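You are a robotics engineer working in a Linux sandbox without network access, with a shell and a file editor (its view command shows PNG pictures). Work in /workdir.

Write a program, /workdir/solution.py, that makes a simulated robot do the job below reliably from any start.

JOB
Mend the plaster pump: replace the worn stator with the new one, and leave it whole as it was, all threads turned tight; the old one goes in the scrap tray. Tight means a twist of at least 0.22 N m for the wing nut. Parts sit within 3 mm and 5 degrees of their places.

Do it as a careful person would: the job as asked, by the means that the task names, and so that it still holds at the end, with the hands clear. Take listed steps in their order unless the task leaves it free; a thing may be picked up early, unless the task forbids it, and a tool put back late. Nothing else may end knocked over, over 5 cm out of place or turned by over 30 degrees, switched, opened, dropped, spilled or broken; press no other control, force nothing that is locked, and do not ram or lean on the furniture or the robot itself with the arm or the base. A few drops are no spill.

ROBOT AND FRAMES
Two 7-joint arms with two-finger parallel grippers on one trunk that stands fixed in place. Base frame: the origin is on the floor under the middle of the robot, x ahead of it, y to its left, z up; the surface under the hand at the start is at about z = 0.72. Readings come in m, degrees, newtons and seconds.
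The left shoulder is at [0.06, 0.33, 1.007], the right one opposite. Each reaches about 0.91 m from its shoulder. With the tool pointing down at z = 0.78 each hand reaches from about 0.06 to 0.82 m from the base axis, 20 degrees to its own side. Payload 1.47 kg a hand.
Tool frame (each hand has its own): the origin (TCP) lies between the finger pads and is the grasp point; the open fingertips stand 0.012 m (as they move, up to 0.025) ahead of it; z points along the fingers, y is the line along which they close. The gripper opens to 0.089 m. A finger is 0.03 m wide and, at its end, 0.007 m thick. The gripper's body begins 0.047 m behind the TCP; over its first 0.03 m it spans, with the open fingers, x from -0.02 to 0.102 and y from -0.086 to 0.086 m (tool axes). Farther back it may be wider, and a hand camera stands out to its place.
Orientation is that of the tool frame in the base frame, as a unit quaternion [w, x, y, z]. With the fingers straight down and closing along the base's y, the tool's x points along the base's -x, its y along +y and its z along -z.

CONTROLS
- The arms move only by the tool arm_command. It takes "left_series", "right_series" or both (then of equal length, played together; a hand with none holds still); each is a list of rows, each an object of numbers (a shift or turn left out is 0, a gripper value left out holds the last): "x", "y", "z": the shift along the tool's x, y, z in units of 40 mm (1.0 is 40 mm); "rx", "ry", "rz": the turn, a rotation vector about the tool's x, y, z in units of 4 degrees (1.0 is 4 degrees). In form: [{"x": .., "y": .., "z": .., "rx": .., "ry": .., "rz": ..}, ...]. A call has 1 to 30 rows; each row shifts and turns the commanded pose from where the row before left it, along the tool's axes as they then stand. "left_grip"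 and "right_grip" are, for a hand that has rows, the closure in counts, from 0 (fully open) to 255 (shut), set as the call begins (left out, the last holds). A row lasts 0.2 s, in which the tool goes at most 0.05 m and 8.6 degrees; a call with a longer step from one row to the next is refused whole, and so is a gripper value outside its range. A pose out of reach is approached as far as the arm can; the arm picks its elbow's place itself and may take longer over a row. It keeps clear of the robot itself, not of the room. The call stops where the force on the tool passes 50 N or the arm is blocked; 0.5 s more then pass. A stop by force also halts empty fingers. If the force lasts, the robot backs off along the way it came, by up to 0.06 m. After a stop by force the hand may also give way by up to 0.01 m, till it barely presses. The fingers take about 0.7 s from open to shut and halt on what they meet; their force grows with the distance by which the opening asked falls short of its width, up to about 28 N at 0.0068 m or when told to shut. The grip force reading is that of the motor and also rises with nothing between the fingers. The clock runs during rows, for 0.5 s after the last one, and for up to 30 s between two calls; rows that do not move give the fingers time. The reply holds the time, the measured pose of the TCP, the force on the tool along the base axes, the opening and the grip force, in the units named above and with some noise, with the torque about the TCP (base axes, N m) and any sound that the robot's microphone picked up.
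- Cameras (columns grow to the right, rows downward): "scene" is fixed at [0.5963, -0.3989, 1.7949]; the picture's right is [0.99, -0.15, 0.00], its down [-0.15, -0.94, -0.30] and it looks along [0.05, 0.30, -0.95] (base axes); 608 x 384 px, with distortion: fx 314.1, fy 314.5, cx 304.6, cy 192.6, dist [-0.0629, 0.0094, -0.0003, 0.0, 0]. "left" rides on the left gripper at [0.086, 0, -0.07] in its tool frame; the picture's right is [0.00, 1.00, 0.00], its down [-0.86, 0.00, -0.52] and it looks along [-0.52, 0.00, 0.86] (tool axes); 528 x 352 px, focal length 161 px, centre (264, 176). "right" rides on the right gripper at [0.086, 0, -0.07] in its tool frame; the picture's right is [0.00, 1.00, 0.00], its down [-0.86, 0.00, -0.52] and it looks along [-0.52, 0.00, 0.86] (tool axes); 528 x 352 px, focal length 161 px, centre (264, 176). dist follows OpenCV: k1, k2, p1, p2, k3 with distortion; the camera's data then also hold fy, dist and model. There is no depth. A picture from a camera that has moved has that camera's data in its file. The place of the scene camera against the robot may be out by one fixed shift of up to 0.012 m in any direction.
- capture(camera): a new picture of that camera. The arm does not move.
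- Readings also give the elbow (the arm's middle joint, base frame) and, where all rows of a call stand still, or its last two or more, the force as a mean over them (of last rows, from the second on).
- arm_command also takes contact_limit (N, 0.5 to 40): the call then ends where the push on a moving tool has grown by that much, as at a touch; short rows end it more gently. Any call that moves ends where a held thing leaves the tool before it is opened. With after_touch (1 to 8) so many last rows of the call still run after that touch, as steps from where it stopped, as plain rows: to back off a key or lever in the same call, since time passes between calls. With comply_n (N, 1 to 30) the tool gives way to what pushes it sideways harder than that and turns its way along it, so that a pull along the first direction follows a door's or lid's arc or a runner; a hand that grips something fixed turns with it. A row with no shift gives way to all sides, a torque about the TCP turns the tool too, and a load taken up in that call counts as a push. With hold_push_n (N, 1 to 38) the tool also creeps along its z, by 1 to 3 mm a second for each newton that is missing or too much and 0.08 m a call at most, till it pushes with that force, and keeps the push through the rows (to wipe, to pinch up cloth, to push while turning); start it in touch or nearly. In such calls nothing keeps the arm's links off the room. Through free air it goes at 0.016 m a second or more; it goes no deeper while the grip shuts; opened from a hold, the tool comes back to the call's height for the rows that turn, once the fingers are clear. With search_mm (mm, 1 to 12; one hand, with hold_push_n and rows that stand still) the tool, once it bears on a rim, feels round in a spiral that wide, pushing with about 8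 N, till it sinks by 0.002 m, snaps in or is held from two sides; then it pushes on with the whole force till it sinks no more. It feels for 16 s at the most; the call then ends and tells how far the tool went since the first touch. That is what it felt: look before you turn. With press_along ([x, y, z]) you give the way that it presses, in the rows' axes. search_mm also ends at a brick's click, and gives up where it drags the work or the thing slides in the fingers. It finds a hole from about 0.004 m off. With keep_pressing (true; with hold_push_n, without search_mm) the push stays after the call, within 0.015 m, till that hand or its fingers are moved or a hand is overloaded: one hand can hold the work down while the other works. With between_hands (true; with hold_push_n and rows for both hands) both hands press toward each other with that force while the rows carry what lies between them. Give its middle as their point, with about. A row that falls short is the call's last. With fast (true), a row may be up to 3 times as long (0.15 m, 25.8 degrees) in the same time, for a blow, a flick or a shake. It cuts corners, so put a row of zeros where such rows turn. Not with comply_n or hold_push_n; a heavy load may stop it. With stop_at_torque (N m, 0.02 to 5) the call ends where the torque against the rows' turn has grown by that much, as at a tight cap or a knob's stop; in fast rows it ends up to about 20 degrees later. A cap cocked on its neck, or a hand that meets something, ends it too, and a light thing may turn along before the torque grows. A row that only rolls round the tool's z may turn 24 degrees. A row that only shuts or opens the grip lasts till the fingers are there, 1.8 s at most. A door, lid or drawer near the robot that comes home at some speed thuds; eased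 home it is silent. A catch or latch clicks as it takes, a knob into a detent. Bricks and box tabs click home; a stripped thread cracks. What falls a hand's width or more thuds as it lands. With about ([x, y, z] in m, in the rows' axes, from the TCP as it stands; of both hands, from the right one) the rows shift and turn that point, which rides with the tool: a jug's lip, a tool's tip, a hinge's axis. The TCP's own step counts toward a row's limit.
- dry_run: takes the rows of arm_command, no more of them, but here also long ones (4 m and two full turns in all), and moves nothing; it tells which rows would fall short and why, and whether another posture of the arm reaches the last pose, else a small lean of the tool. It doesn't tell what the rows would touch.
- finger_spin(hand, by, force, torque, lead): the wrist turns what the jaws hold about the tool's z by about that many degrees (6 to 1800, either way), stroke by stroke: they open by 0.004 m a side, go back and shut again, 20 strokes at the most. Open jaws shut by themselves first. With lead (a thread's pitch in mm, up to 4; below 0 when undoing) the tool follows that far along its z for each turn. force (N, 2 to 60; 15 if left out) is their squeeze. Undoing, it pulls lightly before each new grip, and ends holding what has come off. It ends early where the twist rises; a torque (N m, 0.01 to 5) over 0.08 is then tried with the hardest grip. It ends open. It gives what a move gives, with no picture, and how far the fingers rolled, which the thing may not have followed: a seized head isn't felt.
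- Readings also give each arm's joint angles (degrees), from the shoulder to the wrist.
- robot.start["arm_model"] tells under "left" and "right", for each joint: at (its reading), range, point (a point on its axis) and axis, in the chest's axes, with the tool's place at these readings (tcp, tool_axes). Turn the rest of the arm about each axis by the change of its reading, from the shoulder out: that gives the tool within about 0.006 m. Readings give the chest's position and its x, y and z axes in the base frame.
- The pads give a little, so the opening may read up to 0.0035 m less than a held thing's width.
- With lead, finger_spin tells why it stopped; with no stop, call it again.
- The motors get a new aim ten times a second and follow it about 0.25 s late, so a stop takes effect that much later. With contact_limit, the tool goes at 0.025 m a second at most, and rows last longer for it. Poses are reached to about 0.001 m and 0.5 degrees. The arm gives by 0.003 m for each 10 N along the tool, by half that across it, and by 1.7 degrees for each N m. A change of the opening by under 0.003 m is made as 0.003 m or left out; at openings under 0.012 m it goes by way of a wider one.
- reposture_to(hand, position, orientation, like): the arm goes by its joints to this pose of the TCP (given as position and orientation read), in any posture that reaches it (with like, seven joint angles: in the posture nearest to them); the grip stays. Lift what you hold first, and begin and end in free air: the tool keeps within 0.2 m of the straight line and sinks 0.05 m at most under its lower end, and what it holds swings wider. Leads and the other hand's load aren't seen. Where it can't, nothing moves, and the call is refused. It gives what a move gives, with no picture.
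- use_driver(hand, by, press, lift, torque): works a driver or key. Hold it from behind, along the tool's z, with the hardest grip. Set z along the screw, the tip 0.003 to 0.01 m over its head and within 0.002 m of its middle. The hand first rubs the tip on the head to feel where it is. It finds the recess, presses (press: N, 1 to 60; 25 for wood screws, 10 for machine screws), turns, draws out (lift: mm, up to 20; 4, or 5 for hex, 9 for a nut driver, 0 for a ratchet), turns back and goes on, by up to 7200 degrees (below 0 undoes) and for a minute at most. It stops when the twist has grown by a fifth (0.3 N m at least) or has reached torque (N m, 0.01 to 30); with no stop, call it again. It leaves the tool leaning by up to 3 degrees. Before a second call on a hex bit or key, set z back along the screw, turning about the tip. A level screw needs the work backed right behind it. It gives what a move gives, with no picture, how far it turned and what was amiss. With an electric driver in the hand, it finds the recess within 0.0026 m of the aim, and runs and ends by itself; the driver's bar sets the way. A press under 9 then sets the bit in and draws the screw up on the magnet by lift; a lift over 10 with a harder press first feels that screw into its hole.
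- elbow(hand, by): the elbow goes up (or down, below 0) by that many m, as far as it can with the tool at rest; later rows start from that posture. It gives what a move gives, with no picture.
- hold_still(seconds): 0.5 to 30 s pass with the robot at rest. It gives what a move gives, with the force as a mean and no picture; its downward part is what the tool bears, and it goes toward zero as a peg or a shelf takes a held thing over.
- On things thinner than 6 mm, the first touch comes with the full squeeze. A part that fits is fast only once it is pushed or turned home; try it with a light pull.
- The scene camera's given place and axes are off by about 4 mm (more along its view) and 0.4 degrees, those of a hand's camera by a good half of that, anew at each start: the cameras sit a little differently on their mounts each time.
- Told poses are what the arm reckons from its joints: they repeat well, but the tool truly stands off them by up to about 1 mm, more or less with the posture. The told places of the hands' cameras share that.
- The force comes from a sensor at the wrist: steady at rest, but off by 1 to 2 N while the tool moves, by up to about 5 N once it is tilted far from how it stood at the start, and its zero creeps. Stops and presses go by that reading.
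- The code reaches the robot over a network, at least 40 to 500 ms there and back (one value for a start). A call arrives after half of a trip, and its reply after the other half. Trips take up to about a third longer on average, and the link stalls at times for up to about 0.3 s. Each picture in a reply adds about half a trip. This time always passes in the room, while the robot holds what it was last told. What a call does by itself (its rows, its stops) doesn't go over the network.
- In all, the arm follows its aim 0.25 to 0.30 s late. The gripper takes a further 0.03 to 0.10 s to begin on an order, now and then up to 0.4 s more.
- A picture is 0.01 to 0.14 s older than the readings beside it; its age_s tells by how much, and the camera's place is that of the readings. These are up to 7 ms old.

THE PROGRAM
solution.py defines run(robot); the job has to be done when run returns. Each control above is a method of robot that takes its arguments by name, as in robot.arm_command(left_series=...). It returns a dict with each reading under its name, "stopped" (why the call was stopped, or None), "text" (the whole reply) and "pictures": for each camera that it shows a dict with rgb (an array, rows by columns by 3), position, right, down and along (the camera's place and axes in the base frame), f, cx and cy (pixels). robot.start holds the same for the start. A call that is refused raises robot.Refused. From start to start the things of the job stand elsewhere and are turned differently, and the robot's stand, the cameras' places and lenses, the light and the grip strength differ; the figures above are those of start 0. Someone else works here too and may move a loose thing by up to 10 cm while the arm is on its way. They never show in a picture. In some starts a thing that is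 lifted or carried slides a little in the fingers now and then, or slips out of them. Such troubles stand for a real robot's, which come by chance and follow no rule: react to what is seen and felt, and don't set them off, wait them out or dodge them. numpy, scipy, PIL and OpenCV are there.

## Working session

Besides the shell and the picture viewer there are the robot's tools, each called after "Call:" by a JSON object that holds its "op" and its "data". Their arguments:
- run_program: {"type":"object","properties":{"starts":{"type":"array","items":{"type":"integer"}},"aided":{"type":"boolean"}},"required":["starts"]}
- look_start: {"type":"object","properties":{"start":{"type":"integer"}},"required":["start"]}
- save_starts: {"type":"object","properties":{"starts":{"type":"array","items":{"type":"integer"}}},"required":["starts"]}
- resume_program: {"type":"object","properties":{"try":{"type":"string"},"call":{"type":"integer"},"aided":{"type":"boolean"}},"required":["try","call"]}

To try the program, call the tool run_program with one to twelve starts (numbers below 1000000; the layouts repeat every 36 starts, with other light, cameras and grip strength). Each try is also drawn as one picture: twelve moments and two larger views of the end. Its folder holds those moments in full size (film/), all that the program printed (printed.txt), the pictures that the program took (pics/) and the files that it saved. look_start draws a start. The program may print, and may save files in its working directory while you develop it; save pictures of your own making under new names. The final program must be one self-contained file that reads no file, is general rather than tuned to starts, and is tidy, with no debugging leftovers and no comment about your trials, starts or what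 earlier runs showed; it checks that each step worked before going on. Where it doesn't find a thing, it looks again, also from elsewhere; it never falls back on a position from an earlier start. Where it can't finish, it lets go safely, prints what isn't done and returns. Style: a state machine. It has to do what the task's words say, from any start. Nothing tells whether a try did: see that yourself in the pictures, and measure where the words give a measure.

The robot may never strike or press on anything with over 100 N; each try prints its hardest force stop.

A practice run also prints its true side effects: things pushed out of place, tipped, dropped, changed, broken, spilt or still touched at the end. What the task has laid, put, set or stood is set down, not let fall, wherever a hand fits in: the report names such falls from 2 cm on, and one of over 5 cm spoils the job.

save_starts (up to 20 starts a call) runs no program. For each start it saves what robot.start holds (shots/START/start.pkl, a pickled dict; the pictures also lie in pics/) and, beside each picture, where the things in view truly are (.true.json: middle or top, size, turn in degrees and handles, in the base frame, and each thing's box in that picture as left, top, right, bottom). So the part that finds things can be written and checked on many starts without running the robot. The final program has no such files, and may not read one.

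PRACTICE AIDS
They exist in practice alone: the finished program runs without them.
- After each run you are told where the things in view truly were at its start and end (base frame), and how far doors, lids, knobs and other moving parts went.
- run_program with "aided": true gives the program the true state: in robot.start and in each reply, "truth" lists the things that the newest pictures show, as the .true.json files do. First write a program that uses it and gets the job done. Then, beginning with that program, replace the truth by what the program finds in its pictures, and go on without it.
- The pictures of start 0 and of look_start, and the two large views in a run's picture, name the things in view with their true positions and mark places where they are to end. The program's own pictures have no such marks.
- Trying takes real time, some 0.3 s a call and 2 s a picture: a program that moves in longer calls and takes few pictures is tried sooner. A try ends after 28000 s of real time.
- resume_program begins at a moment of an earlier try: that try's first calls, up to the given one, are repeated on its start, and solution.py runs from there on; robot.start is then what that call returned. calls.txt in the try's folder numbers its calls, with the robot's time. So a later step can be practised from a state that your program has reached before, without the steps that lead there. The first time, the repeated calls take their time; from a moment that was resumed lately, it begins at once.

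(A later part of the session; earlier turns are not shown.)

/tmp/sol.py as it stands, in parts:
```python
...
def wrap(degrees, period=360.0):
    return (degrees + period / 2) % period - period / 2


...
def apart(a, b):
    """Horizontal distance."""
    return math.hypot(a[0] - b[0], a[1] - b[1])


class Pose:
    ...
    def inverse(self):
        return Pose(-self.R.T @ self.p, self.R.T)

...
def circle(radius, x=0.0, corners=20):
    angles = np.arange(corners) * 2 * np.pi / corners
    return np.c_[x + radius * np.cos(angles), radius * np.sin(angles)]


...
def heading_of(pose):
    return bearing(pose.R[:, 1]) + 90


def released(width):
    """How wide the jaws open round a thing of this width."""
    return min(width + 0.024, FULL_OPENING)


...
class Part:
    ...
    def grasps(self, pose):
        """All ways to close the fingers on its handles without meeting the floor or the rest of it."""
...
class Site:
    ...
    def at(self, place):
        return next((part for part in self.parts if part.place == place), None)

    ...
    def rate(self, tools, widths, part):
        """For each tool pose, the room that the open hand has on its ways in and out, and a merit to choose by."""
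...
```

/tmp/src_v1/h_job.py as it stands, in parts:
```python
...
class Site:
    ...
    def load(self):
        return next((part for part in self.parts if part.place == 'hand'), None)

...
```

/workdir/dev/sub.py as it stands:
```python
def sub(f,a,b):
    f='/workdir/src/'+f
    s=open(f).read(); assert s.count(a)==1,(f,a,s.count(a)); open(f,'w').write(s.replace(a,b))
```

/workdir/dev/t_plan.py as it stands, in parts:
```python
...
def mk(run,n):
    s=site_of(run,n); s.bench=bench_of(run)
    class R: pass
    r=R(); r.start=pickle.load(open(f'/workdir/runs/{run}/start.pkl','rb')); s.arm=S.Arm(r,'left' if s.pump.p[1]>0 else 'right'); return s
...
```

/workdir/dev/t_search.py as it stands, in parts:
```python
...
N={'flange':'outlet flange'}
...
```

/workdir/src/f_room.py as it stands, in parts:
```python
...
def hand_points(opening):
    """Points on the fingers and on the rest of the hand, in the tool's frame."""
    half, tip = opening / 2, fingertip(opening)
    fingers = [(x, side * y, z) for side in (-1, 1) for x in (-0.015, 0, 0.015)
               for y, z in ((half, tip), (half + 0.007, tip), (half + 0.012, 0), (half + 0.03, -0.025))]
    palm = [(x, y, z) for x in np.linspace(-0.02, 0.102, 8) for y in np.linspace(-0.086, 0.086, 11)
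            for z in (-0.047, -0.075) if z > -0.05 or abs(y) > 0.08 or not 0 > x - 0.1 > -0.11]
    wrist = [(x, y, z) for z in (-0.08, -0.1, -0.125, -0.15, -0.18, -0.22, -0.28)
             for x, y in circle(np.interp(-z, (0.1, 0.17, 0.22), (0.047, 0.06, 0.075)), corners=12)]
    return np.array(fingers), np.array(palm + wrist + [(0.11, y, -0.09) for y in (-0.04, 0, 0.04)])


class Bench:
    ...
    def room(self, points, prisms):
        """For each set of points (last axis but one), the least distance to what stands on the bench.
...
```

```bash
cd /workdir/dev; python3 - <<'E'
from sub import sub
sub('f_room.py','''             for x, y in circle(np.interp(-z, (0.1, 0.17, 0.22), (0.047, 0.06, 0.075)), corners=12)]''','''             for x, y in circle(np.interp(-z, (0.1, 0.17, 0.22), (0.056, 0.06, 0.075)), corners=16)]''')
E
cat > t_gr.py <<'E'
from t_plan import *
for a in sys.argv[1:]:
    run,n=a.split(':'); s=mk(run,int(n)); part=s.at('astray'); v=pv(run,int(n))
    print(a,part.name,s.pump.inverse()(part.middle).round(3),'yaw %.0f tilt %.0f'%(part.pose.yaw,np.degrees(np.arccos(part.pose.R[2,2]))),[(t['centre'],t['yaw'],t['tilt']) for t in tru(v,N.get(part.name,part.name))])
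    G=part.grasps(part.pose); room,merit=s.rate([g.tool for g in G],[g.width for g in G],part)
    merit+=[0.03*g.worth-g.cost-0.1*S.apart(g.tool.p,part.middle)-0.01*abs(g.tool.R[2,1]) for g in G]
    print(len(G),np.isfinite(room).sum())
    for i in np.argsort(-merit)[:8]:
        g=G[i]; f,b=S.hand_points(S.released(g.width)); print('  w%.3f worth %d cost %.3f h%.0f lean %.0f room %.0f merit %.3f'%(g.width,g.worth,g.cost,S.wrap(S.heading_of(g.tool)),g.tool.lean,room[i]*1e3,merit[i]),'bench room %.0f %.0f'%(1e3*s.bench.room(g.tool(f),[]),1e3*s.bench.room(g.tool(b),[])))
E
python3 t_gr.py 022_start33:219 022_start33:262 022_start38:230
```

```text
022_start33:219 wing nut [0.134 0.023 0.008] yaw 42 tilt 120 [([0.617, -0.1, 0.867], 112.0, 0), ([0.77, -0.22, 0.728], 42.0, 120)]
84 15
  w0.028 worth 2 cost 0.030 h20 lean 15 room -10 merit -0.095 bench room 40 31
  w0.028 worth 2 cost 0.041 h-3 lean 15 room -10 merit -0.104 bench room 40 22
  w0.028 worth 2 cost 0.030 h-116 lean 30 room -18 merit -0.176 bench room 40 25
  w0.028 worth 2 cost 0.034 h64 lean 55 room -18 merit -0.180 bench room 40 26
  w0.028 worth 2 cost 0.030 h64 lean 30 room -22 merit -0.205 bench room 40 40
  w0.039 worth 2 cost 0.010 h-48 lean 30 room -24 merit -0.207 bench room 40 40
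  w0.028 worth 2 cost 0.019 h-138 lean 30 room -24 merit -0.219 bench room 40 40
  w0.028 worth 2 cost 0.031 h64 lean 45 room -23 merit -0.225 bench room 40 35
022_start33:262 wing nut [0.136 0.029 0.008] yaw 86 tilt 90 [([0.617, -0.1, 0.867], 112.0, 0), ([0.775, -0.216, 0.728], 86.0, 90)]
84 14
  w0.039 worth 2 cost 0.004 h-4 lean 15 room -5 merit -0.022 bench room 40 22
  w0.028 worth 2 cost 0.012 h-116 lean 30 room -16 merit -0.142 bench room 40 22
  w0.028 worth 2 cost 0.015 h64 lean 55 room -16 merit -0.144 bench room 40 26
  w0.028 worth 2 cost 0.012 h64 lean 30 room -20 merit -0.171 bench room 40 40
  w0.028 worth 2 cost 0.014 h64 lean 45 room -21 merit -0.189 bench room 40 36
  w0.028 worth 2 cost 0.028 h-49 lean 30 room -24 merit -0.224 bench room 40 40
  w0.028 worth 2 cost 0.023 h41 lean 15 room -25 merit -0.227 bench room 40 40
  w0.028 worth 2 cost 0.024 h41 lean 30 room -26 merit -0.233 bench room 40 40
022_start38:230 wing nut [0.128 0.001 0.012] yaw 26 tilt 0 [([0.457, 0.465, 0.867], 109.0, 0), ([0.643, 0.467, 0.731], 26.0, 0)]
34 20
  w0.039 worth 3 cost 0.002 h-64 lean 30 room 4 merit 0.084 bench room 40 10
  w0.004 worth 4 cost 0.000 h26 lean 0 room -1 merit 0.076 bench room 40 22
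  w0.017 worth 3 cost 0.000 h26 lean 15 room 1 merit 0.065 bench room 40 1
  w0.004 worth 4 cost 0.014 h-2 lean 0 room -1 merit 0.061 bench room 40 40
  w0.017 worth 3 cost 0.000 h26 lean 0 room -1 merit 0.046 bench room 40 18
  w0.004 worth 4 cost 0.014 h54 lean 0 room -6 merit 0.018 bench room 40 22
  w0.039 worth 3 cost 0.000 h-64 lean 15 room -4 merit 0.015 bench room 40 10
  w0.039 worth 3 cost 0.006 h116 lean 55 room -4 merit 0.002 bench room 40 28
```

```bash
cd /workdir/dev; python3 - <<'E'
import pickle,glob,numpy as np
for d in sorted(glob.glob('/workdir/runs/01[789]_*')+glob.glob('/workdir/runs/02*')):
    try: recs=pickle.load(open(d+'/recs.pkl','rb')); st=pickle.load(open(d+'/start.pkl','rb'))
    except Exception as e: continue
    first={}; out=[]
    seq=[(0,'start',st.get('truth'))]+[(r[0],r[2],r[6]) for r in recs]
    for n,who,T in seq:
        for t in T or []:
            if t['name'] in('wing nut','wall box'): continue
            if t['name'] in ('new stator','worn stator','outlet flange') and n>85: continue
            c=np.array(t.get('centre') or t.get('top'))
            if t['name'] in first and np.linalg.norm(c-first[t['name']][1])>0.008: out.append(f"{t['name']} {first[t['name']][0]}-{n} {who[-20:]} {first[t['name']][1]}->{c}")
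            first[t['name']]=(n,c)
    if out: print(d[-11:],out[:3])
E
```

```text
019_start10 ['socket cover 122-124 fit/over_seat/travel [ 0.824 -0.442  0.727]->[ 0.879 -0.471  0.727]']
019_start11 ['switch rocker 235-237 fit/over_seat/travel [0.895 0.36  0.727]->[0.904 0.357 0.727]', 'socket cover 235-237 fit/over_seat/travel [0.895 0.27  0.727]->[0.921 0.242 0.727]']
019_start12 ['worm scrap 110-111 scrap_stator/travel [ 0.523 -0.006  0.724]->[0.53  0.015 0.724]', 'scrap tray 110-111 scrap_stator/travel [ 0.523 -0.006  0.737]->[0.53  0.015 0.737]']
021_start26 ['worm scrap 122-123 scrap_stator/travel [0.392 0.251 0.724]->[0.374 0.253 0.724]', 'scrap tray 122-123 scrap_stator/travel [0.392 0.251 0.737]->[0.374 0.253 0.737]']
022_start34 ['pump leaflet 127-129 fit/over_seat/travel [0.91  0.012 0.853]->[0.926 0.023 0.853]']
022_start37 ['pump leaflet 127-132 eve/find/scan/travel [0.907 0.079 0.853]->[0.925 0.1   0.853]']
```

```bash
cd /workdir && wc -l src/* && cat src/a_base.py src/b_view.py src/c_shape.py
```

```text
  125 src/a_base.py
  129 src/b_view.py
  246 src/c_shape.py
  243 src/d_find.py
  215 src/e_arm.py
   54 src/f_room.py
  151 src/g_parts.py
  308 src/h_site.py
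  311 src/i_job.py
 1782 total
"""Mend the plaster pump: swap the worn stator for the new one and close the pump again."""
import contextlib
import copy
import functools
import itertools
import math
from collections import namedtuple

import cv2
import numpy as np
from scipy import ndimage
from scipy.spatial.transform import Rotation

# ---------------------------------------------------------------- sizes (m)

BENCH = 0.72                    # height of the bench top
ROD_X = 0.058                   # tie rods, from the pump's middle
ROD_TOP = BENCH + 0.149
STATOR_R, STATOR_H = 0.025, 0.100
STATOR_SEAT = BENCH + 0.026     # underside of a fitted stator
FLANGE_SEAT = BENCH + 0.122     # underside of the fitted flange's ring
PLATE_TOP, SPOUT_TOP = 0.014, 0.054     # above the flange's underside
PLATE_WIDTH = 0.0616
NUT_SEAT = FLANGE_SEAT + PLATE_TOP
WING_THICKNESS = 0.0044
PITCH = 0.00125                 # of the rods' thread
THREAD = 6 * 360                # degrees from a nut's seat to the end of the thread
TRAY_FLOOR = BENCH + 0.004

UP = np.array([0.0, 0.0, 1.0])


# ---------------------------------------------------------------- geometry

def turn(axis, degrees):
    """Rotation matrix about a coordinate axis ('x', 'y' or 'z')."""
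    return Rotation.from_euler(axis, degrees, degrees=True).as_matrix()


def from_rotvec(vector):
    return cv2.Rodrigues(np.asarray(vector, float))[0]


def levelling(direction):
    """The least turn that brings a direction to the vertical."""
    axis = np.cross(direction, UP) + (1e-9, 0, 0)
    return from_rotvec(axis / np.linalg.norm(axis) * math.acos(np.clip(direction[2], -1, 1)))


def wrap(degrees, period=360.0):
    return (degrees + period / 2) % period - period / 2


def bearing(vector):
    return math.degrees(math.atan2(vector[1], vector[0]))


def unit(vectors):
    return vectors / (np.linalg.norm(vectors, axis=-1, keepdims=True) + 1e-12)


def dot(a, b):
    return (a * b).sum(-1)


def at_height(point, z):
    return np.array([point[0], point[1], z])


def apart(a, b):
    """Horizontal distance."""
    return math.hypot(a[0] - b[0], a[1] - b[1])


class Pose:
    """A place and an orientation."""

    def __init__(self, p, R=None):
        self.p = np.array(p, float)
        self.R = np.eye(3) if R is None else np.array(R, float)

    @classmethod
    def upright(cls, point, z, yaw=0.0):
        return cls(at_height(point, z), turn('z', yaw))

    def __call__(self, points):
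        return np.asarray(points) @ self.R.T + self.p

    def __mul__(self, other):
        return Pose(self(other.p), self.R @ other.R)

    def inverse(self):
        return Pose(-self.R.T @ self.p, self.R.T)

    def shifted(self, shift):
        return Pose(self.p + shift, self.R)

    def lifted(self, height):
        return self.shifted(UP * height)

    def turned(self, point, axis, degrees):
        """Turned about an axis through a point."""
        R = from_rotvec(np.asarray(axis) * math.radians(degrees))
        return Pose(R @ (self.p - point) + point, R @ self.R)

    @property
    def yaw(self):
        return bearing(self.R[:, 0])

    @property
    def lean(self):
        """Angle between its z and the vertical, either way up."""
        return math.degrees(math.acos(min(1.0, abs(self.R[2, 2]))))


def angle_between(a, b):
    """The turn, in degrees, from one pose to another."""
    return math.degrees(math.acos(np.clip((np.trace(a.R.T @ b.R) - 1) / 2, -1, 1)))


def tool_pose(point, heading, pitch=0.0):
    """Fingers down, the camera toward `heading`; with pitch the fingers swing that way too."""
    return Pose(point, turn('z', heading) @ turn('x', 180) @ turn('y', pitch))


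# ---------------------------------------------------------------- pictures

HAND_CAMERA = Pose([0.086, 0.0, -0.07], np.array([[0, 1, 0], [-0.857, 0, -0.516], [-0.516, 0, 0.857]]).T)


def fingertip(opening):
    """How far the fingertips stand ahead of the TCP."""
    return float(np.interp(opening, [0.03, 0.05, 0.062, 0.089], [0.0246, 0.0226, 0.0204, 0.012]))


class View:
    """A picture with its camera, its colour classes and its edges."""

    def __init__(self, picture, opening=None, mount=None):
        self.rgb = np.asarray(picture['rgb'], np.float32)
        self.size = np.array(self.rgb.shape[1::-1])
        self.focal = np.array([picture['f'], picture.get('fy') or picture['f']], float)
        self.centre = np.array([picture['cx'], picture['cy']], float) - 0.5
        self.dist = picture.get('dist')
        self.told = Pose(picture['position'], np.array([picture[k] for k in ('right', 'down', 'along')], float).T)
        self.remount(np.zeros(6) if mount is None else mount)
        self.usable = np.ones(self.rgb.shape[:2], np.uint8)
        if opening is not None:
            self._mask_gripper(opening)
        self._classify()
        self._tensors = {}

    def remount(self, mount):
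        """Correct the told camera place by a shift and a turn in the camera's own axes."""
        self.camera = self.told * Pose(mount[:3], from_rotvec(mount[3:]))

    def _pixels(self, local):
        depth = np.maximum(local[..., 2:], 1e-3)
        xy = local[..., :2] / depth
        if self.dist is not None:
            k1, k2, p1, p2, k3 = self.dist[:5]
            x, y = xy[..., 0], xy[..., 1]
            r2 = np.minimum(x * x + y * y, 3.0)
            radial = 1 + r2 * (k1 + r2 * (k2 + r2 * k3))
            xy = np.stack([x * radial + 2 * p1 * x * y + p2 * (r2 + 2 * x * x),
                           y * radial + 2 * p2 * x * y + p1 * (r2 + 2 * y * y)], -1)
        return xy * self.focal + self.centre

    def project(self, points):
        return self._pixels((np.asarray(points) - self.camera.p) @ self.camera.R)

    def on_plane(self, pixels, z):
        """Where the rays through these pixels meet the level plane at height z."""
        pixels = np.asarray(pixels, float).reshape(-1, 2)
        xy = (pixels - self.centre) / self.focal
        if self.dist is not None:
            xy = cv2.undistortPoints(xy[:, None], np.eye(3), np.asarray(self.dist, float))[:, 0]
        rays = np.c_[xy, np.ones(len(xy))] @ self.camera.R.T
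        return self.camera.p + rays * ((z - self.camera.p[2]) / np.minimum(rays[:, 2:], -1e-3))

    def read(self, image, pixels):
        """The image's values at the nearest pixels."""
        index = np.clip(np.rint(pixels), 0, self.size - 1).astype(np.intp)
        return image[index[..., 1], index[..., 0]]

    def sees(self, pixels):
        inside = np.all((pixels >= 2) & (pixels <= self.size - 3), axis=-1)
        return inside & (self.read(self.usable, pixels) > 0)

    def _mask_gripper(self, opening):
        half, tip = opening / 2, fingertip(opening) + 0.005
        for side in (-1, 1):
            corners = [(x, side * y, z) for x in (-0.02, 0.021)
                       for y, z in ((half - 0.004, tip), (half + 0.012, tip), (half - 0.004, -0.045),
                                    (half + 0.05, -0.025), (half + 0.06, -0.045))]
            outline = self._pixels(HAND_CAMERA.inverse()(corners)).astype(np.int32)
            cv2.fillConvexPoly(self.usable, cv2.convexHull(outline), 0)
        self.usable[int(self.centre[1] + 0.66 * self.focal[1]):] = 0

    def mask(self, prisms, margin=3):
        """A copy of the view that is blind where these prisms stand."""
        hidden = np.zeros_like(self.usable)
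        for prism in prisms:
            pixels = np.clip(self.project(prism.corners), -2000, 2000)
            cv2.fillConvexPoly(hidden, cv2.convexHull(np.rint(pixels).astype(np.int32)), 1)
        view = copy.copy(self)
        view.usable = self.usable & (1 - cv2.dilate(hidden, np.ones((2 * margin + 1,) * 2, np.uint8)))
        return view

    def _classify(self):
        """Colour classes, judged against the wood of the bench so that a colour cast drops out."""
        logs = np.log(cv2.GaussianBlur(self.rgb, (0, 0), 0.7) + 6)
        features = np.dstack([logs[..., 0] - logs[..., 1], logs[..., 1] - logs[..., 2], logs[..., 1]])
        grid = np.stack(np.meshgrid(np.arange(0.3, 1.0, 0.01), np.arange(-0.7, 0.7, 0.01), BENCH), -1)
        pixels = self.project(grid.reshape(-1, 3))
        found = self.read(features, pixels[self.sees(pixels)])
        found = found[(abs(found[:, 0] - 0.21) < 0.19) & (abs(found[:, 1] - 0.38) < 0.2) & (found[:, 2] > 4.3)]
        wood = np.median(found, axis=0) if len(found) > 30 else np.array([0.19, 0.34, 5.1])
        redder, yellower, lighter = np.moveaxis(features - wood, -1, 0)
        warmer = redder + yellower
        self.wood = (warmer > -0.17) & (abs(redder) < 0.13) & (yellower < 0.17) & (lighter > -1.6)
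        self.grey = warmer < -0.22
        self.slate = (warmer < -0.4) & (lighter < -0.15)
        self.black = (warmer < -0.1) & (lighter < -0.45) | (warmer < 0.25) & (lighter < -0.85) | (lighter < -1.7)
        self.dull = self.grey | self.black
        self.orange = (redder > 0.2) & (yellower > 0.12)
        self.red = (redder > 0.3) & (yellower < 0.1)
        self.drab = ~(self.orange | self.red)
        self.warm = (abs(redder - 0.02) < 0.17) & (yellower > 0.0) & ((lighter < -0.2) | (yellower > 0.1))
        self.glint = (lighter > 0.15) & (warmer > -0.6)

    def speck(self):
        """Small things: what differs from most of what lies within a few centimetres of it."""
        window = 2 * int(np.clip(0.025 * self.focal[0] / (self.camera.p[2] - BENCH), 3, 40)) + 1
        around = cv2.medianBlur(self.rgb.astype(np.uint8), window)
        change = np.log((cv2.GaussianBlur(self.rgb, (0, 0), 0.5) + 12) / (around + 12.0))
        return np.maximum(abs(change).max(-1), 1.5 * np.ptp(change, axis=-1)) > 0.2

    @property
    def brass(self):
        return self.speck & (self.warm | self.glint)

    def tensor(self, blur):
        """Structure tensor (xx, xy, yy) of the colours' relative change per pixel."""
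        if blur not in self._tensors:
            logs = np.log(cv2.GaussianBlur(self.rgb, (0, 0), 0.6) + 12)
            dx, dy = cv2.Sobel(logs, -1, 1, 0) / 8, cv2.Sobel(logs, -1, 0, 1) / 8
            tensor = np.dstack([(dx * dx).sum(-1), (dx * dy).sum(-1), (dy * dy).sum(-1)])
            tensor /= (tensor[..., 0] + tensor[..., 2] + 0.09 ** 2)[..., None]
            self._tensors[blur] = cv2.GaussianBlur(tensor, (0, 0), blur)
        return self._tensors[blur]


# ---------------------------------------------------------------- shapes

def circle(radius, x=0.0, corners=20):
    angles = np.arange(corners) * 2 * np.pi / corners
    return np.c_[x + radius * np.cos(angles), radius * np.sin(angles)]


def rectangle(length, width):
    return np.array([(1, 1), (-1, 1), (-1, -1), (1, -1)]) * (length / 2, width / 2)


class Prism:
    """A convex outline drawn out from `low` to `high`; `faint` ones hide things but show no edges."""

    def __init__(self, outline, low, high, pose=None, faint=False):
        pose = pose or Pose((0, 0, 0))
        self.outline, self.low, self.high, self.pose, self.faint = outline, low, high, pose, faint
        count = len(outline)
        bottom, top = (pose(np.c_[outline, np.full(count, z)]) for z in (low, high))
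        along = np.roll(bottom, -1, 0) - bottom
        up = pose.R[:, 2]
        sides = np.cross(along, up)
        sides /= np.linalg.norm(sides, axis=1, keepdims=True)
        self.corners = np.r_[bottom, top]
        self.top = self.corners[:, 2].max()
        self.normals = np.r_[sides, [up, -up]]
        self.offsets = np.r_[(sides * bottom).sum(1), up @ top[0], -up @ bottom[0]]
        rounded = count > 8
        self.lines = []     # (from, to, the two faces' normals, shows only as an outline)
        for i in range(count):
            j = (i + 1) % count
            self.lines += [(top[i], top[j], up, sides[i], False), (bottom[i], bottom[j], -up, sides[i], False),
                           (bottom[j], top[j], sides[i], sides[j], rounded)]

    def placed(self, pose):
        return Prism(self.outline, self.low, self.high, pose * self.pose, self.faint)

    @property
    def column(self):
        """All from its top down to the bench, and stout enough not to pass between the points of the hand."""
        plan = self.corners[:, :2]
        plan = np.r_[plan, plan.mean(0) + circle(0.012, corners=8)].astype(np.float32)
        return Prism(cv2.approxPolyDP(cv2.convexHull(plan), 0.0005, True)[:, 0].astype(float), BENCH, self.top)

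    @property
    def is_ledge(self):
        """Whether something could come to rest on top of it."""
        return self.pose.lean < 1 and np.ptp(self.outline, axis=0).min() > 0.031

    def covers(self, points):
        """Which of these level places (x, y) lie on its top."""
        return self.distance(np.insert(points, 2, self.top, axis=-1)) < 0.004

    def blocks(self, points, eye):
        """Which of the lines from these points to the eye run through the prism."""
        start = points @ self.normals.T - self.offsets + 0.0002
        rate = (eye - points) @ self.normals.T
        with np.errstate(divide='ignore', invalid='ignore'):
            cut = -start / rate
        enter = np.where(rate < 0, cut, 0).max(1)
        leave = np.where(rate >= 0, cut, 1).min(1)
        return enter < leave

    def distance(self, points):
        """Roughly how far points lie outside (below 0: inside)."""
        return (points @ self.normals.T - self.offsets).max(-1)


class Shape:
    """Prisms, and rings (radius, x, z, facing) drawn on their level faces, as sampled edges."""

    def __init__(self, prisms, rings=(), spacing=0.003):
        self.prisms, self.rings = prisms, list(rings)
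        lines = [line for prism in prisms if not prism.faint for line in prism.lines]
        for radius, x, z, facing in rings:
            ring = np.c_[circle(radius, x), np.full(20, z)]
            lines += [(a, b, UP * facing, UP * facing, False) for a, b in zip(ring, np.roll(ring, -1, 0))]
        samples = []
        for a, b, first, second, outline_only in lines:
            length = np.linalg.norm(b - a)
            count = max(1, round(length / spacing))
            samples += [np.r_[a + (b - a) * (k + 0.5) / count, (b - a) / length, first, second, outline_only]
                        for k in range(count)]
        samples = np.array(samples)
        self.points, self.tangents, self.first, self.second = np.split(samples[:, :12], 4, axis=1)
        self.outline_only = samples[:, 12] > 0
        self.corners = np.concatenate([prism.corners for prism in prisms])
        self.middle = (self.corners.max(0) + self.corners.min(0)) / 2
        self.body = np.concatenate([points[::max(1, len(points) // 60)] for points in (self.corners, self.points)])

    def placed(self, pose):
        return [prism.placed(pose) for prism in self.prisms]

    def resting(self, rotation):
        """Its pose, so turned, on the plane z = 0 with its middle over the origin."""
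        return Pose(-at_height(rotation @ self.middle, (self.corners @ rotation[2]).min()), rotation)

    def lowest(self, pose):
        return pose(self.corners)[:, 2].min()

    def edges(self, pose, view, hiders=()):
        """The edge samples that the view should show: their indices, pixels and image normals."""
        eye = pose.inverse()(view.camera.p)
        sight = eye - self.points
        first, second = (sight * self.first).sum(1) > 0, (sight * self.second).sum(1) > 0
        index = np.flatnonzero((first ^ second) | (first & second & ~self.outline_only))
        for prism in self.prisms:
            index = index[~prism.blocks(self.points[index], eye)]
        for prism in hiders:
            index = index[~prism.blocks(pose(self.points[index]), view.camera.p)]
        pixels = view.project(pose(self.points[index]))
        along = view.project(pose(self.points[index] + 0.001 * self.tangents[index])) - pixels
        length = np.linalg.norm(along, axis=1, keepdims=True)
        keep = view.sees(pixels) & (length[:, 0] > 0.35 * np.median(length) if len(index) else False)
        return index[keep], pixels[keep], (along[keep] / length[keep])[:, ::-1] * (1, -1)


WING = np.array([(0.005, 0.003), (0.011, 0.003), (0.0195, 0.012), (0.0195, 0.019), (0.0165, 0.023),
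                 (0.012, 0.0215), (0.005, 0.012)])
NUT = Shape([Prism(circle(0.0084), 0, 0.013)]
            + [Prism(WING, -WING_THICKNESS / 2, WING_THICKNESS / 2, Pose((0, 0, 0), turn('z', yaw) @ turn('x', 90)))
               for yaw in (0, 180)],
            rings=[(0.004, 0, 0.013, 1), (0.004, 0, 0, -1)], spacing=0.0015)
FLANGE = Shape([Prism(rectangle(0.146, PLATE_WIDTH), 0.0045, PLATE_TOP),
                Prism(circle(0.020), PLATE_TOP, PLATE_TOP + 0.003, faint=True),
                Prism(circle(0.015), PLATE_TOP, SPOUT_TOP - 0.016, faint=True),
                Prism(circle(0.016), SPOUT_TOP - 0.016, SPOUT_TOP),
                Prism(circle(0.029), 0, 0.0045, faint=True)],
               rings=[(0.0103, 0, SPOUT_TOP, 1), (0.027, 0, 0, -1)]
               + [(0.0052, x, z, facing) for x in (-ROD_X, ROD_X) for z, facing in ((PLATE_TOP, 1), (0.0045, -1))])
STATOR = Shape([Prism(circle(STATOR_R, corners=24), 0, STATOR_H)],
               rings=[(radius, 0, z, facing) for radius in (0.0218, 0.0118) for z, facing in ((STATOR_H, 1), (0, -1))])
TRAY = Shape([Prism(rectangle(0.004, 0.16) + (x, 0), 0, 0.035) for x in (-0.073, 0.073)]
             + [Prism(rectangle(0.15, 0.004) + (0, y), 0, 0.035) for y in (-0.078, 0.078)]
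             + [Prism(rectangle(0.15, 0.16), 0, TRAY_FLOOR - BENCH, faint=True)])
FRAME = Shape([Prism(rectangle(0.19, 0.11), 0, 0.008),
               Prism(rectangle(0.14, 0.05), 0.008, 0.026, faint=True),
               Prism(circle(0.011), 0.026, 0.115, faint=True)]
              + [Prism(circle(0.004, x, 10), 0.026, ROD_TOP - BENCH, faint=True) for x in (-ROD_X, ROD_X)])
PUMP = Shape(FRAME.prisms + FLANGE.placed(Pose(UP * (FLANGE_SEAT - BENCH)))
             + [Prism(circle(STATOR_R), 0.026, 0.122, faint=True)]
             + [Prism(rectangle(0.041, 0.017), 0, 0.023, Pose((x, 0, NUT_SEAT - BENCH)), faint=True)
                for x in (-ROD_X, ROD_X)],
             rings=[(0.0103, 0, FLANGE_SEAT - BENCH + SPOUT_TOP, 1)])


# ---------------------------------------------------------------- fitting shapes to pictures

LEVEL = (0, 1, 5)               # a pose's freedoms: shifts along and turns about x, y, z
FREE = (0, 1, 2, 3, 4, 5)


def edge_response(view, pixels, normals, blur):
    """From -1 to 1: how well the picture's edges at these pixels run across the normals."""
    xx, xy, yy = np.moveaxis(view.read(view.tensor(blur), pixels), -1, 0)
    nx, ny = normals[..., 0], normals[..., 1]
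    return ((xx - yy) * (nx * nx - ny * ny) + 4 * xy * nx * ny) * view.sees(pixels)


def sweep(shape, poses, views, reach, step, hiders=(), blur=1.5, axes=np.eye(3)):
    """Slide each pose about along the first two axes; returns each one's best (score, pose), best first."""
    line = np.arange(-round(reach / step), round(reach / step) + 1) * step
    shifts = np.array([(x, y, 0.0) for x in line for y in line]) @ axes.T
    results = []
    for pose in poses:
        total, count = np.zeros(len(shifts)), 1
        for view in views:
            index, _, normals = shape.edges(pose, view, hiders)
            thin = slice(None, None, max(1, len(index) // 90))
            points = pose(shape.points[index[thin]])
            total += edge_response(view, view.project(points + shifts[:, None]), normals[thin], blur).sum(1)
            count += len(points)
        best = int(np.argmax(total))
        results.append((total[best] / max(count, 40), pose.shifted(shifts[best])))
    return sorted(results, key=lambda result: -result[0])


def find_edges(view, pixels, normals, reach):
    """Offsets along the normals to the nearest strong edges, and their contrasts."""
    steps = np.arange(-reach - 1, reach + 1.01, 0.25)
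    tangents = normals[:, ::-1] * (1, -1)
    profile = 0
    for aside in (-0.7, 0.0, 0.7):
        spots = (pixels + aside * tangents)[:, None] + steps[:, None] * normals[:, None]
        profile = profile + cv2.remap(view.rgb, spots.astype(np.float32), None, cv2.INTER_LINEAR) / 3
    slope = np.linalg.norm(ndimage.gaussian_filter1d(profile, 2.0, axis=1, order=1), axis=-1) * 4
    slope /= profile.mean((1, 2))[:, None] + 15
    inner = slope[:, 1:-1]
    peak = (inner >= slope[:, :-2]) & (inner > slope[:, 2:]) & (abs(steps[1:-1]) <= reach)
    merit = np.where(peak, np.minimum(inner, 0.5) * np.exp(-0.5 * (steps[1:-1] / reach) ** 2), 0)
    rows, best = np.arange(len(pixels)), merit.argmax(1) + 1
    before, at, after = (slope[rows, best + k] for k in (-1, 0, 1))
    fine = np.clip(0.5 * (before - after) / np.minimum(before - 2 * at + after, -1e-9), -1, 1)
    return steps[best] + 0.25 * fine, np.where(merit.max(1) > 0, at, 0)


def nudged(pose, change, axes):
    return Pose(pose.p + axes @ change[:3], from_rotvec(axes @ change[3:]) @ pose.R)


def refine(shape, pose, views, freedoms=LEVEL, hiders=(), mount=None, reaches=(3, 2.5, 2, 1.5), axes=np.eye(3)):
    """Pull the shape's edges onto the pictures' edges; returns the pose and the share that lie on one.

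    With `mount` (changed in place) the hand camera's seat on the gripper is fitted along with it."""
    count = len(freedoms) + (0 if mount is None else 6)
    matched = 0.0
    for reach in reaches:
        normal, gradient = np.eye(count) * 1e3, np.zeros(count)
        normal[:len(freedoms), :len(freedoms)] *= np.diag([30 if k < 3 else 0.03 for k in freedoms])
        hits = []
        for view in views:
            index, pixels, normals = shape.edges(pose, view, hiders)
            if len(index) < 5:
                continue
            offsets, contrast = find_edges(view, pixels, normals, reach)
            slack = max(1.0, 0.0009 * view.focal[0] / np.linalg.norm(view.camera.p - pose.p))
            hits.append((contrast > 0.06) & (abs(offsets) < slack))
            weights = np.minimum(contrast / 0.2, 1) ** 2 / (1 + (offsets / (0.35 * reach)) ** 2)
            points = shape.points[index]
            moved = [view.project(nudged(pose, 1e-5 * np.eye(6)[k], axes)(points)) for k in freedoms]
            if mount is not None:
                for change in 1e-5 * np.eye(6):
                    view.remount(mount + change)
                    moved.append(view.project(pose(points)))
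                view.remount(mount)
            jacobian = ((np.array(moved) - pixels) * normals).sum(-1).T / 1e-5
            normal += jacobian.T @ (jacobian * weights[:, None])
            gradient += jacobian.T @ (weights * offsets)
        if not hits:
            return pose, 0.0
        if mount is not None:
            prior = 4.0 / np.array([0.003] * 3 + [0.005] * 3) ** 2
            normal[-6:, -6:] += np.diag(prior)
            gradient[-6:] -= prior * mount
        step = np.linalg.solve(normal, gradient)
        change = np.zeros(6)
        change[list(freedoms)] = step[:len(freedoms)]
        pose = nudged(pose, change, axes)
        if mount is not None:
            mount += step[-6:]
            for view in views:
                view.remount(mount)
        matched = float(np.concatenate(hits).mean())
    return pose, matched
```

```bash
cd /workdir && cat src/d_find.py
```

```text
# ---------------------------------------------------------------- finding things

class Grid:
    """A square of level cells about a point, for laying pictures over each other."""

    def __init__(self, centre, reach, cell=0.004):
        self.cell = cell
        line = np.arange(-round(reach / cell), round(reach / cell) + 1) * cell
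        self.xy = np.stack(np.meshgrid(centre[0] + line, centre[1] + line, indexing='ij'), -1)

    def layers(self, views, colour, z):
        """For each view, which cells at height z show this colour class, and which it sees at all."""
        points = np.dstack([self.xy, np.full(self.xy.shape[:2], z)])
        pixels = [view.project(points) for view in views]
        seen = np.array([view.sees(p) for view, p in zip(views, pixels)])
        return np.array([view.read(getattr(view, colour), p) for view, p in zip(views, pixels)]) & seen, seen

    def share(self, views, colour, z):
        shows, seen = self.layers(views, colour, z)
        return (shows.sum(0) / (seen.sum(0) + 0.2)).astype(np.float32)

    def mean(self, image, outline, hole=None, yaw=0.0):
        """The image's mean within an outline (less a hole) set down on each cell."""
        half = int(np.linalg.norm(outline, axis=1).max() / self.cell) + 1
        kernel = np.zeros((2 * half + 1,) * 2, np.float32)
        for polygon, value in ((outline, 1), (hole, 0)):
            if polygon is not None:
                cells = polygon @ turn('z', yaw)[:2, :2].T / self.cell + half
                cv2.fillConvexPoly(kernel, np.rint(cells[:, ::-1]).astype(np.int32), value)
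        return cv2.filter2D(image, -1, kernel / kernel.sum(), borderType=cv2.BORDER_CONSTANT)

    def peaks(self, score, count, floor, spacing):
        """Up to `count` (score, cell index) of the best places that lie apart."""
        score, found = score.copy(), []
        while len(found) < count and score.max() > floor:
            index = np.unravel_index(score.argmax(), score.shape)
            found.append((float(score[index]), index))
            score[np.linalg.norm(self.xy - self.xy[index], axis=-1) < spacing] = -np.inf
        return found

    def index(self, points):
        cells = np.rint((np.asarray(points)[..., :2] - self.xy[0, 0]) / self.cell).astype(int)
        cells = np.clip(cells, 0, len(self.xy) - 1)
        return cells[..., 0], cells[..., 1]


def pump_candidates(views):
    """Rough poses of the pump, likeliest first: a grey plate over a slate one, with bench all round."""
    grid = Grid((0.6, 0.0), 0.75, 0.006)
    base, plate = rectangle(0.19, 0.11), rectangle(0.146, PLATE_WIDTH)
    low = grid.share(views, 'grey', BENCH + 0.008) + grid.share(views, 'slate', BENCH + 0.008)
    high = grid.share(views, 'grey', NUT_SEAT)
    bare = grid.layers(views, 'wood', BENCH)[0].any(0).astype(np.float32)
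    yaws = np.arange(-90, 90, 7.5)
    scores = np.array([(grid.mean(low, base, yaw=yaw) + grid.mean(high, plate, yaw=yaw))
                       * grid.mean(bare, rectangle(0.25, 0.17), base, yaw) ** 2 for yaw in yaws])
    scores *= abs(grid.xy[..., 0] - 0.6) < 0.35
    return [Pose.upright(grid.xy[index], BENCH, yaws[scores[:, index[0], index[1]].argmax()])
            for _, index in grid.peaks(scores.max(0), 3, 0.4, 0.1)]


def fit_pump(views, guess, mount):
    """The pump's pose from hand pictures at several headings, or None; fits the camera's seat too."""
    poses = [Pose.upright(guess.p, BENCH, guess.yaw + change) for change in range(-24, 25, 3)]
    pose = sweep(PUMP, poses, views, 0.036, 0.004, blur=2.0)[0][1]
    pose, matched = refine(PUMP, pose, views, mount=mount, reaches=(7, 6, 5, 4, 3, 2.5, 2, 1.5, 1.5))
    return pose if matched > 0.7 else None


def find_tray(views, near, reach):
    """The red tray's pose, or None; part of it may be out of sight."""
    grid = Grid(near, reach + 0.12)
    red, seen = grid.layers(views, 'red', BENCH + 0.025)
    votes = ((2.0 * red - seen).sum(0) / (seen.sum(0) + 0.2)).astype(np.float32)
    outline, yaws = rectangle(0.15, 0.16), np.arange(0, 180, 6)
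    inside = np.array([grid.mean(votes, outline, yaw=yaw) for yaw in yaws])
    scores = inside - 0.7 * np.array([grid.mean(votes, outline * 1.3, outline, yaw) for yaw in yaws])
    scores[inside < 0.3] = 0
    for _, index in grid.peaks(scores.max(0), 1, 0.5, 0.1):
        rough = Pose.upright(grid.xy[index], BENCH, yaws[scores[:, index[0], index[1]].argmax()])
        return refine(TRAY, rough, views, reaches=(5, 4, 3, 2))[0]
    return None



def patches(colour, outline, heights, normal=None):
    """Points on a face (or, without a normal, on a round wall) that should show this colour."""
    points = np.array([(x, y, z) for x, y in outline for z in heights])
    normals = points * (1, 1, 0) if normal is None else np.tile(normal, (len(points), 1))
    return colour, points, normals / np.linalg.norm(normals, axis=1, keepdims=True)


def towering(prisms, level):
    return [prism for prism in prisms if prism.top > level + 0.012]


def tilts(axis, *angles, period=360):
    """Ways to lie: each a turn from upright, and the yaw after which it looks the same again."""
    return [(turn(axis, angle), period) for angle in angles]


class Kind:
    """What a loose part looks like, the ways it rests on a level, and ways it may lean on other things."""

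    SWEEP = 0.04, 0.004, 2.5        # reach, step and blur of the first, rough fit
    TRIES = 2                       # rough fits that are followed up

    def __init__(self, shape, colours, girth, paint, least, rests, leans=()):
        self.shape, self.colours, self.girth, self.paint, self.least = shape, colours, girth, paint, least
        self.rests, self.leans = list(rests), list(leans)

    def painted(self, pose, views, hiders):
        """The smallest share, over its colours, of the visible patches that show that colour."""
        shares = [1.0]
        for colour, points, normals in self.paint:
            hits = []
            for view in views:
                eye = pose.inverse()(view.camera.p)
                sight = eye - points
                facing = (sight * normals).sum(1) / np.linalg.norm(sight, axis=1)
                keep = (facing > 0.35) & (normals @ pose.R[2] > -0.2) & view.sees(view.project(pose(points)))
                for prism in self.shape.prisms:
                    keep &= ~prism.blocks(points, eye)
                for prism in hiders:
                    keep &= ~prism.blocks(pose(points), view.camera.p)
                hits += list(view.read(getattr(view, colour), view.project(pose(points[keep]))))
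            if len(hits) > 3:
                shares.append(np.mean(hits))
        return min(shares)

    def settle(self, poses, views, reach, hiders, freedoms=LEVEL, axes=np.eye(3), blur=1.5, trust=0.0):
        """The best (quality, pose) near these poses, or None if none is good enough."""
        step = min(0.0016 * blur, self.girth / 6)
        fits = []
        for _, pose in sweep(self.shape, poses, views, reach, step, hiders, blur, axes)[:3]:
            pose, matched = refine(self.shape, pose, views, freedoms, hiders, axes=axes,
                                   reaches=np.arange(2 * blur, 1.4, -0.5))
            score = sweep(self.shape, [pose], views, 0, step, hiders, blur=0.7)[0][0]
            painted = max(trust, self.painted(pose, views, hiders)) if matched > 0.6 and score > self.least else 0
            if painted > 0.6:
                fits.append((matched ** 2 * score * painted, pose))
        return max(fits, key=lambda fit: fit[0], default=None)

    def confirm(self, views, expected, hiders=()):
        """The part's exact pose if it lies about as expected, else None; right on the spot, its edges will do."""
        poses = [expected.turned(expected(self.shape.middle), UP, yaw) for yaw in (0, -8, 8)]
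        fits = self.settle(poses, views, 0.012, hiders), self.settle([expected], views, 0, hiders, trust=1.0)
        return max(filter(None, fits), key=lambda fit: fit[0], default=(0, None))[1]

    def held(self, view, tool, expected):
        """The part's pose between the fingers, where it can slide and swing but not much else."""
        axes = tool.R[:, [2, 0, 1]]
        poses = [expected.turned(tool.p, axes[:, 2], swing) for swing in range(-30, 31, 5)]
        fit = self.settle(poses, [view], 0.024, (), (0, 1, 2, 5), axes, 2.5)
        return fit and fit[1]

    def spots(self, views, earlier, grid, level, hiders, odds=1.0):
        """(Evidence, place) where the part's colours show on a level, and did not in the earlier views."""
        def shows(views):
            views = [view.mask(towering(hiders, level), 1) for view in views]
            return sum(weight * grid.share(views, colour, height) for colour, weight in self.colours.items())

        height = level + min(self.shape.middle[2], 0.025)
        fresh = np.maximum(shows(views) - shows(earlier), 0) if earlier else shows(views)
        evidence = (0.4 * grid.mean(fresh, circle(self.girth)) + grid.mean(fresh, circle(2 * self.girth))
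                    - 0.8 * grid.mean(fresh, circle(4.5 * self.girth), circle(3 * self.girth))) * odds
        return [(weight, at_height(grid.xy[index], level))
                for weight, index in grid.peaks(evidence, 6, 0.04, 2 * self.girth)]

    def grid(self, centre, reach):
        return Grid(centre, reach, min(0.004, self.girth / 4))

    def fits(self, views, spot, ways, hiders):
        """(Quality, pose) for each of the ways of lying that fits the pictures at a spot and leaves other things room."""
        fits, (reach, step, blur) = [], self.SWEEP
        for rotation, period in ways:
            poses = [Pose.upright(spot, spot[2], yaw) * self.shape.resting(rotation) for yaw in range(0, period, 12)]
            rough = []
            for _, pose in sweep(self.shape, poses, views, reach, step, hiders, blur):
                if len(rough) < self.TRIES and all(angle_between(pose, other) > 20 for other in rough):
                    rough.append(pose)
            fits += [self.settle([pose], views, 0, hiders, FREE, blur=blur) for pose in rough]
            fits.append(self.settle([pose.turned(pose(self.shape.middle), UP, yaw) for pose in rough
                                     for yaw in (-6, -3, 0, 3, 6)], views, 3 * step, hiders, FREE))
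        return [fit for fit in fits if fit and self.shape.lowest(fit[1]) > BENCH - 0.005
                and all(prism.distance(fit[1](self.shape.corners)).min() > -0.004 for prism in hiders)]

    def bedded(self, pose, degrees):
        """The pose, put exactly into the nearest of the part's rests if that is within so many degrees."""
        up = max((pose.R @ up for up in self.ups(pose)), key=lambda up: up[2])
        if up[2] < math.cos(math.radians(degrees)):
            return pose
        R = levelling(up) @ pose.R
        level = self.shape.lowest(pose)
        return Pose(at_height(pose(self.shape.middle), level if level > BENCH + 0.003 else BENCH)) * self.shape.resting(R)

    def ups(self, pose):
        """The part's directions that are up in its rests; it looks the same after half a turn about its z."""
        return [rotation[2] * (sign, sign, 1) for rotation, _ in self.rests for sign in (1, -1)]


class SmallKind(Kind):
    """A part too small and shiny to be told by patches of paint."""

    SWEEP = 0.012, 0.0015, 1.5
    TRIES = 4

    def painted(self, pose, views, hiders):
        """By how much its colours show more within its outline than round about."""
        prisms, contrasts = self.shape.placed(pose), []
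        for view in views:
            shows = sum(weight * getattr(view, colour) for colour, weight in self.colours.items())
            view = view.mask(towering(hiders, pose.p[2]), 1)
            clear = [view.mask(prisms, margin).usable > 0 for margin in (0, 2, 8)]
            inside, around = (view.usable > 0) & ~clear[0], clear[1] & ~clear[2]
            if inside.sum() > 20 and around.sum() > 40:
                contrasts.append(shows[inside].mean() - 1.5 * shows[around].mean())
        return 2 * sum(contrasts) / (len(contrasts) + 0.3)


class RoundKind(Kind):
    """A part that stands on either end and lies on any side."""

    def ups(self, pose):
        side = pose.R[2] * (1, 1, 0) + (1e-9, 0, 0)
        return [UP, -UP, side / np.linalg.norm(side)]


STATOR_WAYS = tilts('y', 0, period=1) + tilts('y', 90, period=180), tilts('y', 20, 40, 58, 74)
STATOR_ENDS = [patches('dull', circle(0.016, corners=8), [STATOR_H], UP),
               patches('dull', circle(0.016, corners=8), [0], -UP)]
STATOR_WALL = circle(STATOR_R, corners=12), (0.02, 0.05, 0.08)
NEW_STATOR = RoundKind(STATOR, {'orange': 1.0, 'black': 0.4}, 0.022, STATOR_ENDS + [patches('orange', *STATOR_WALL)],
                       0.5, *STATOR_WAYS)
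WORN_STATOR = RoundKind(STATOR, {'dull': 1.0}, 0.022, STATOR_ENDS + [patches('drab', *STATOR_WALL)], 0.4, *STATOR_WAYS)
OUTLET_FLANGE = Kind(FLANGE, {'grey': 1.0}, 0.028,
                     [patches('grey', np.r_[rectangle(0.13, 0.045), rectangle(0.07, 0.045)], [PLATE_TOP], UP)], 0.38,
                     tilts('x', 0, 180, period=180) + tilts('x', 111), tilts('x', 20, 130) + tilts('y', 15, 35, 150))
WING_NUT = SmallKind(NUT, {'brass': 1.0, 'speck': 0.3}, 0.009, [], 0.18,
                     tilts('x', 0, 180, period=180) + tilts('x', 120)
                     + [(turn('x', 90) @ turn('z', roll), 360) for roll in (-16, 0, 16)], tilts('x', 45))
```

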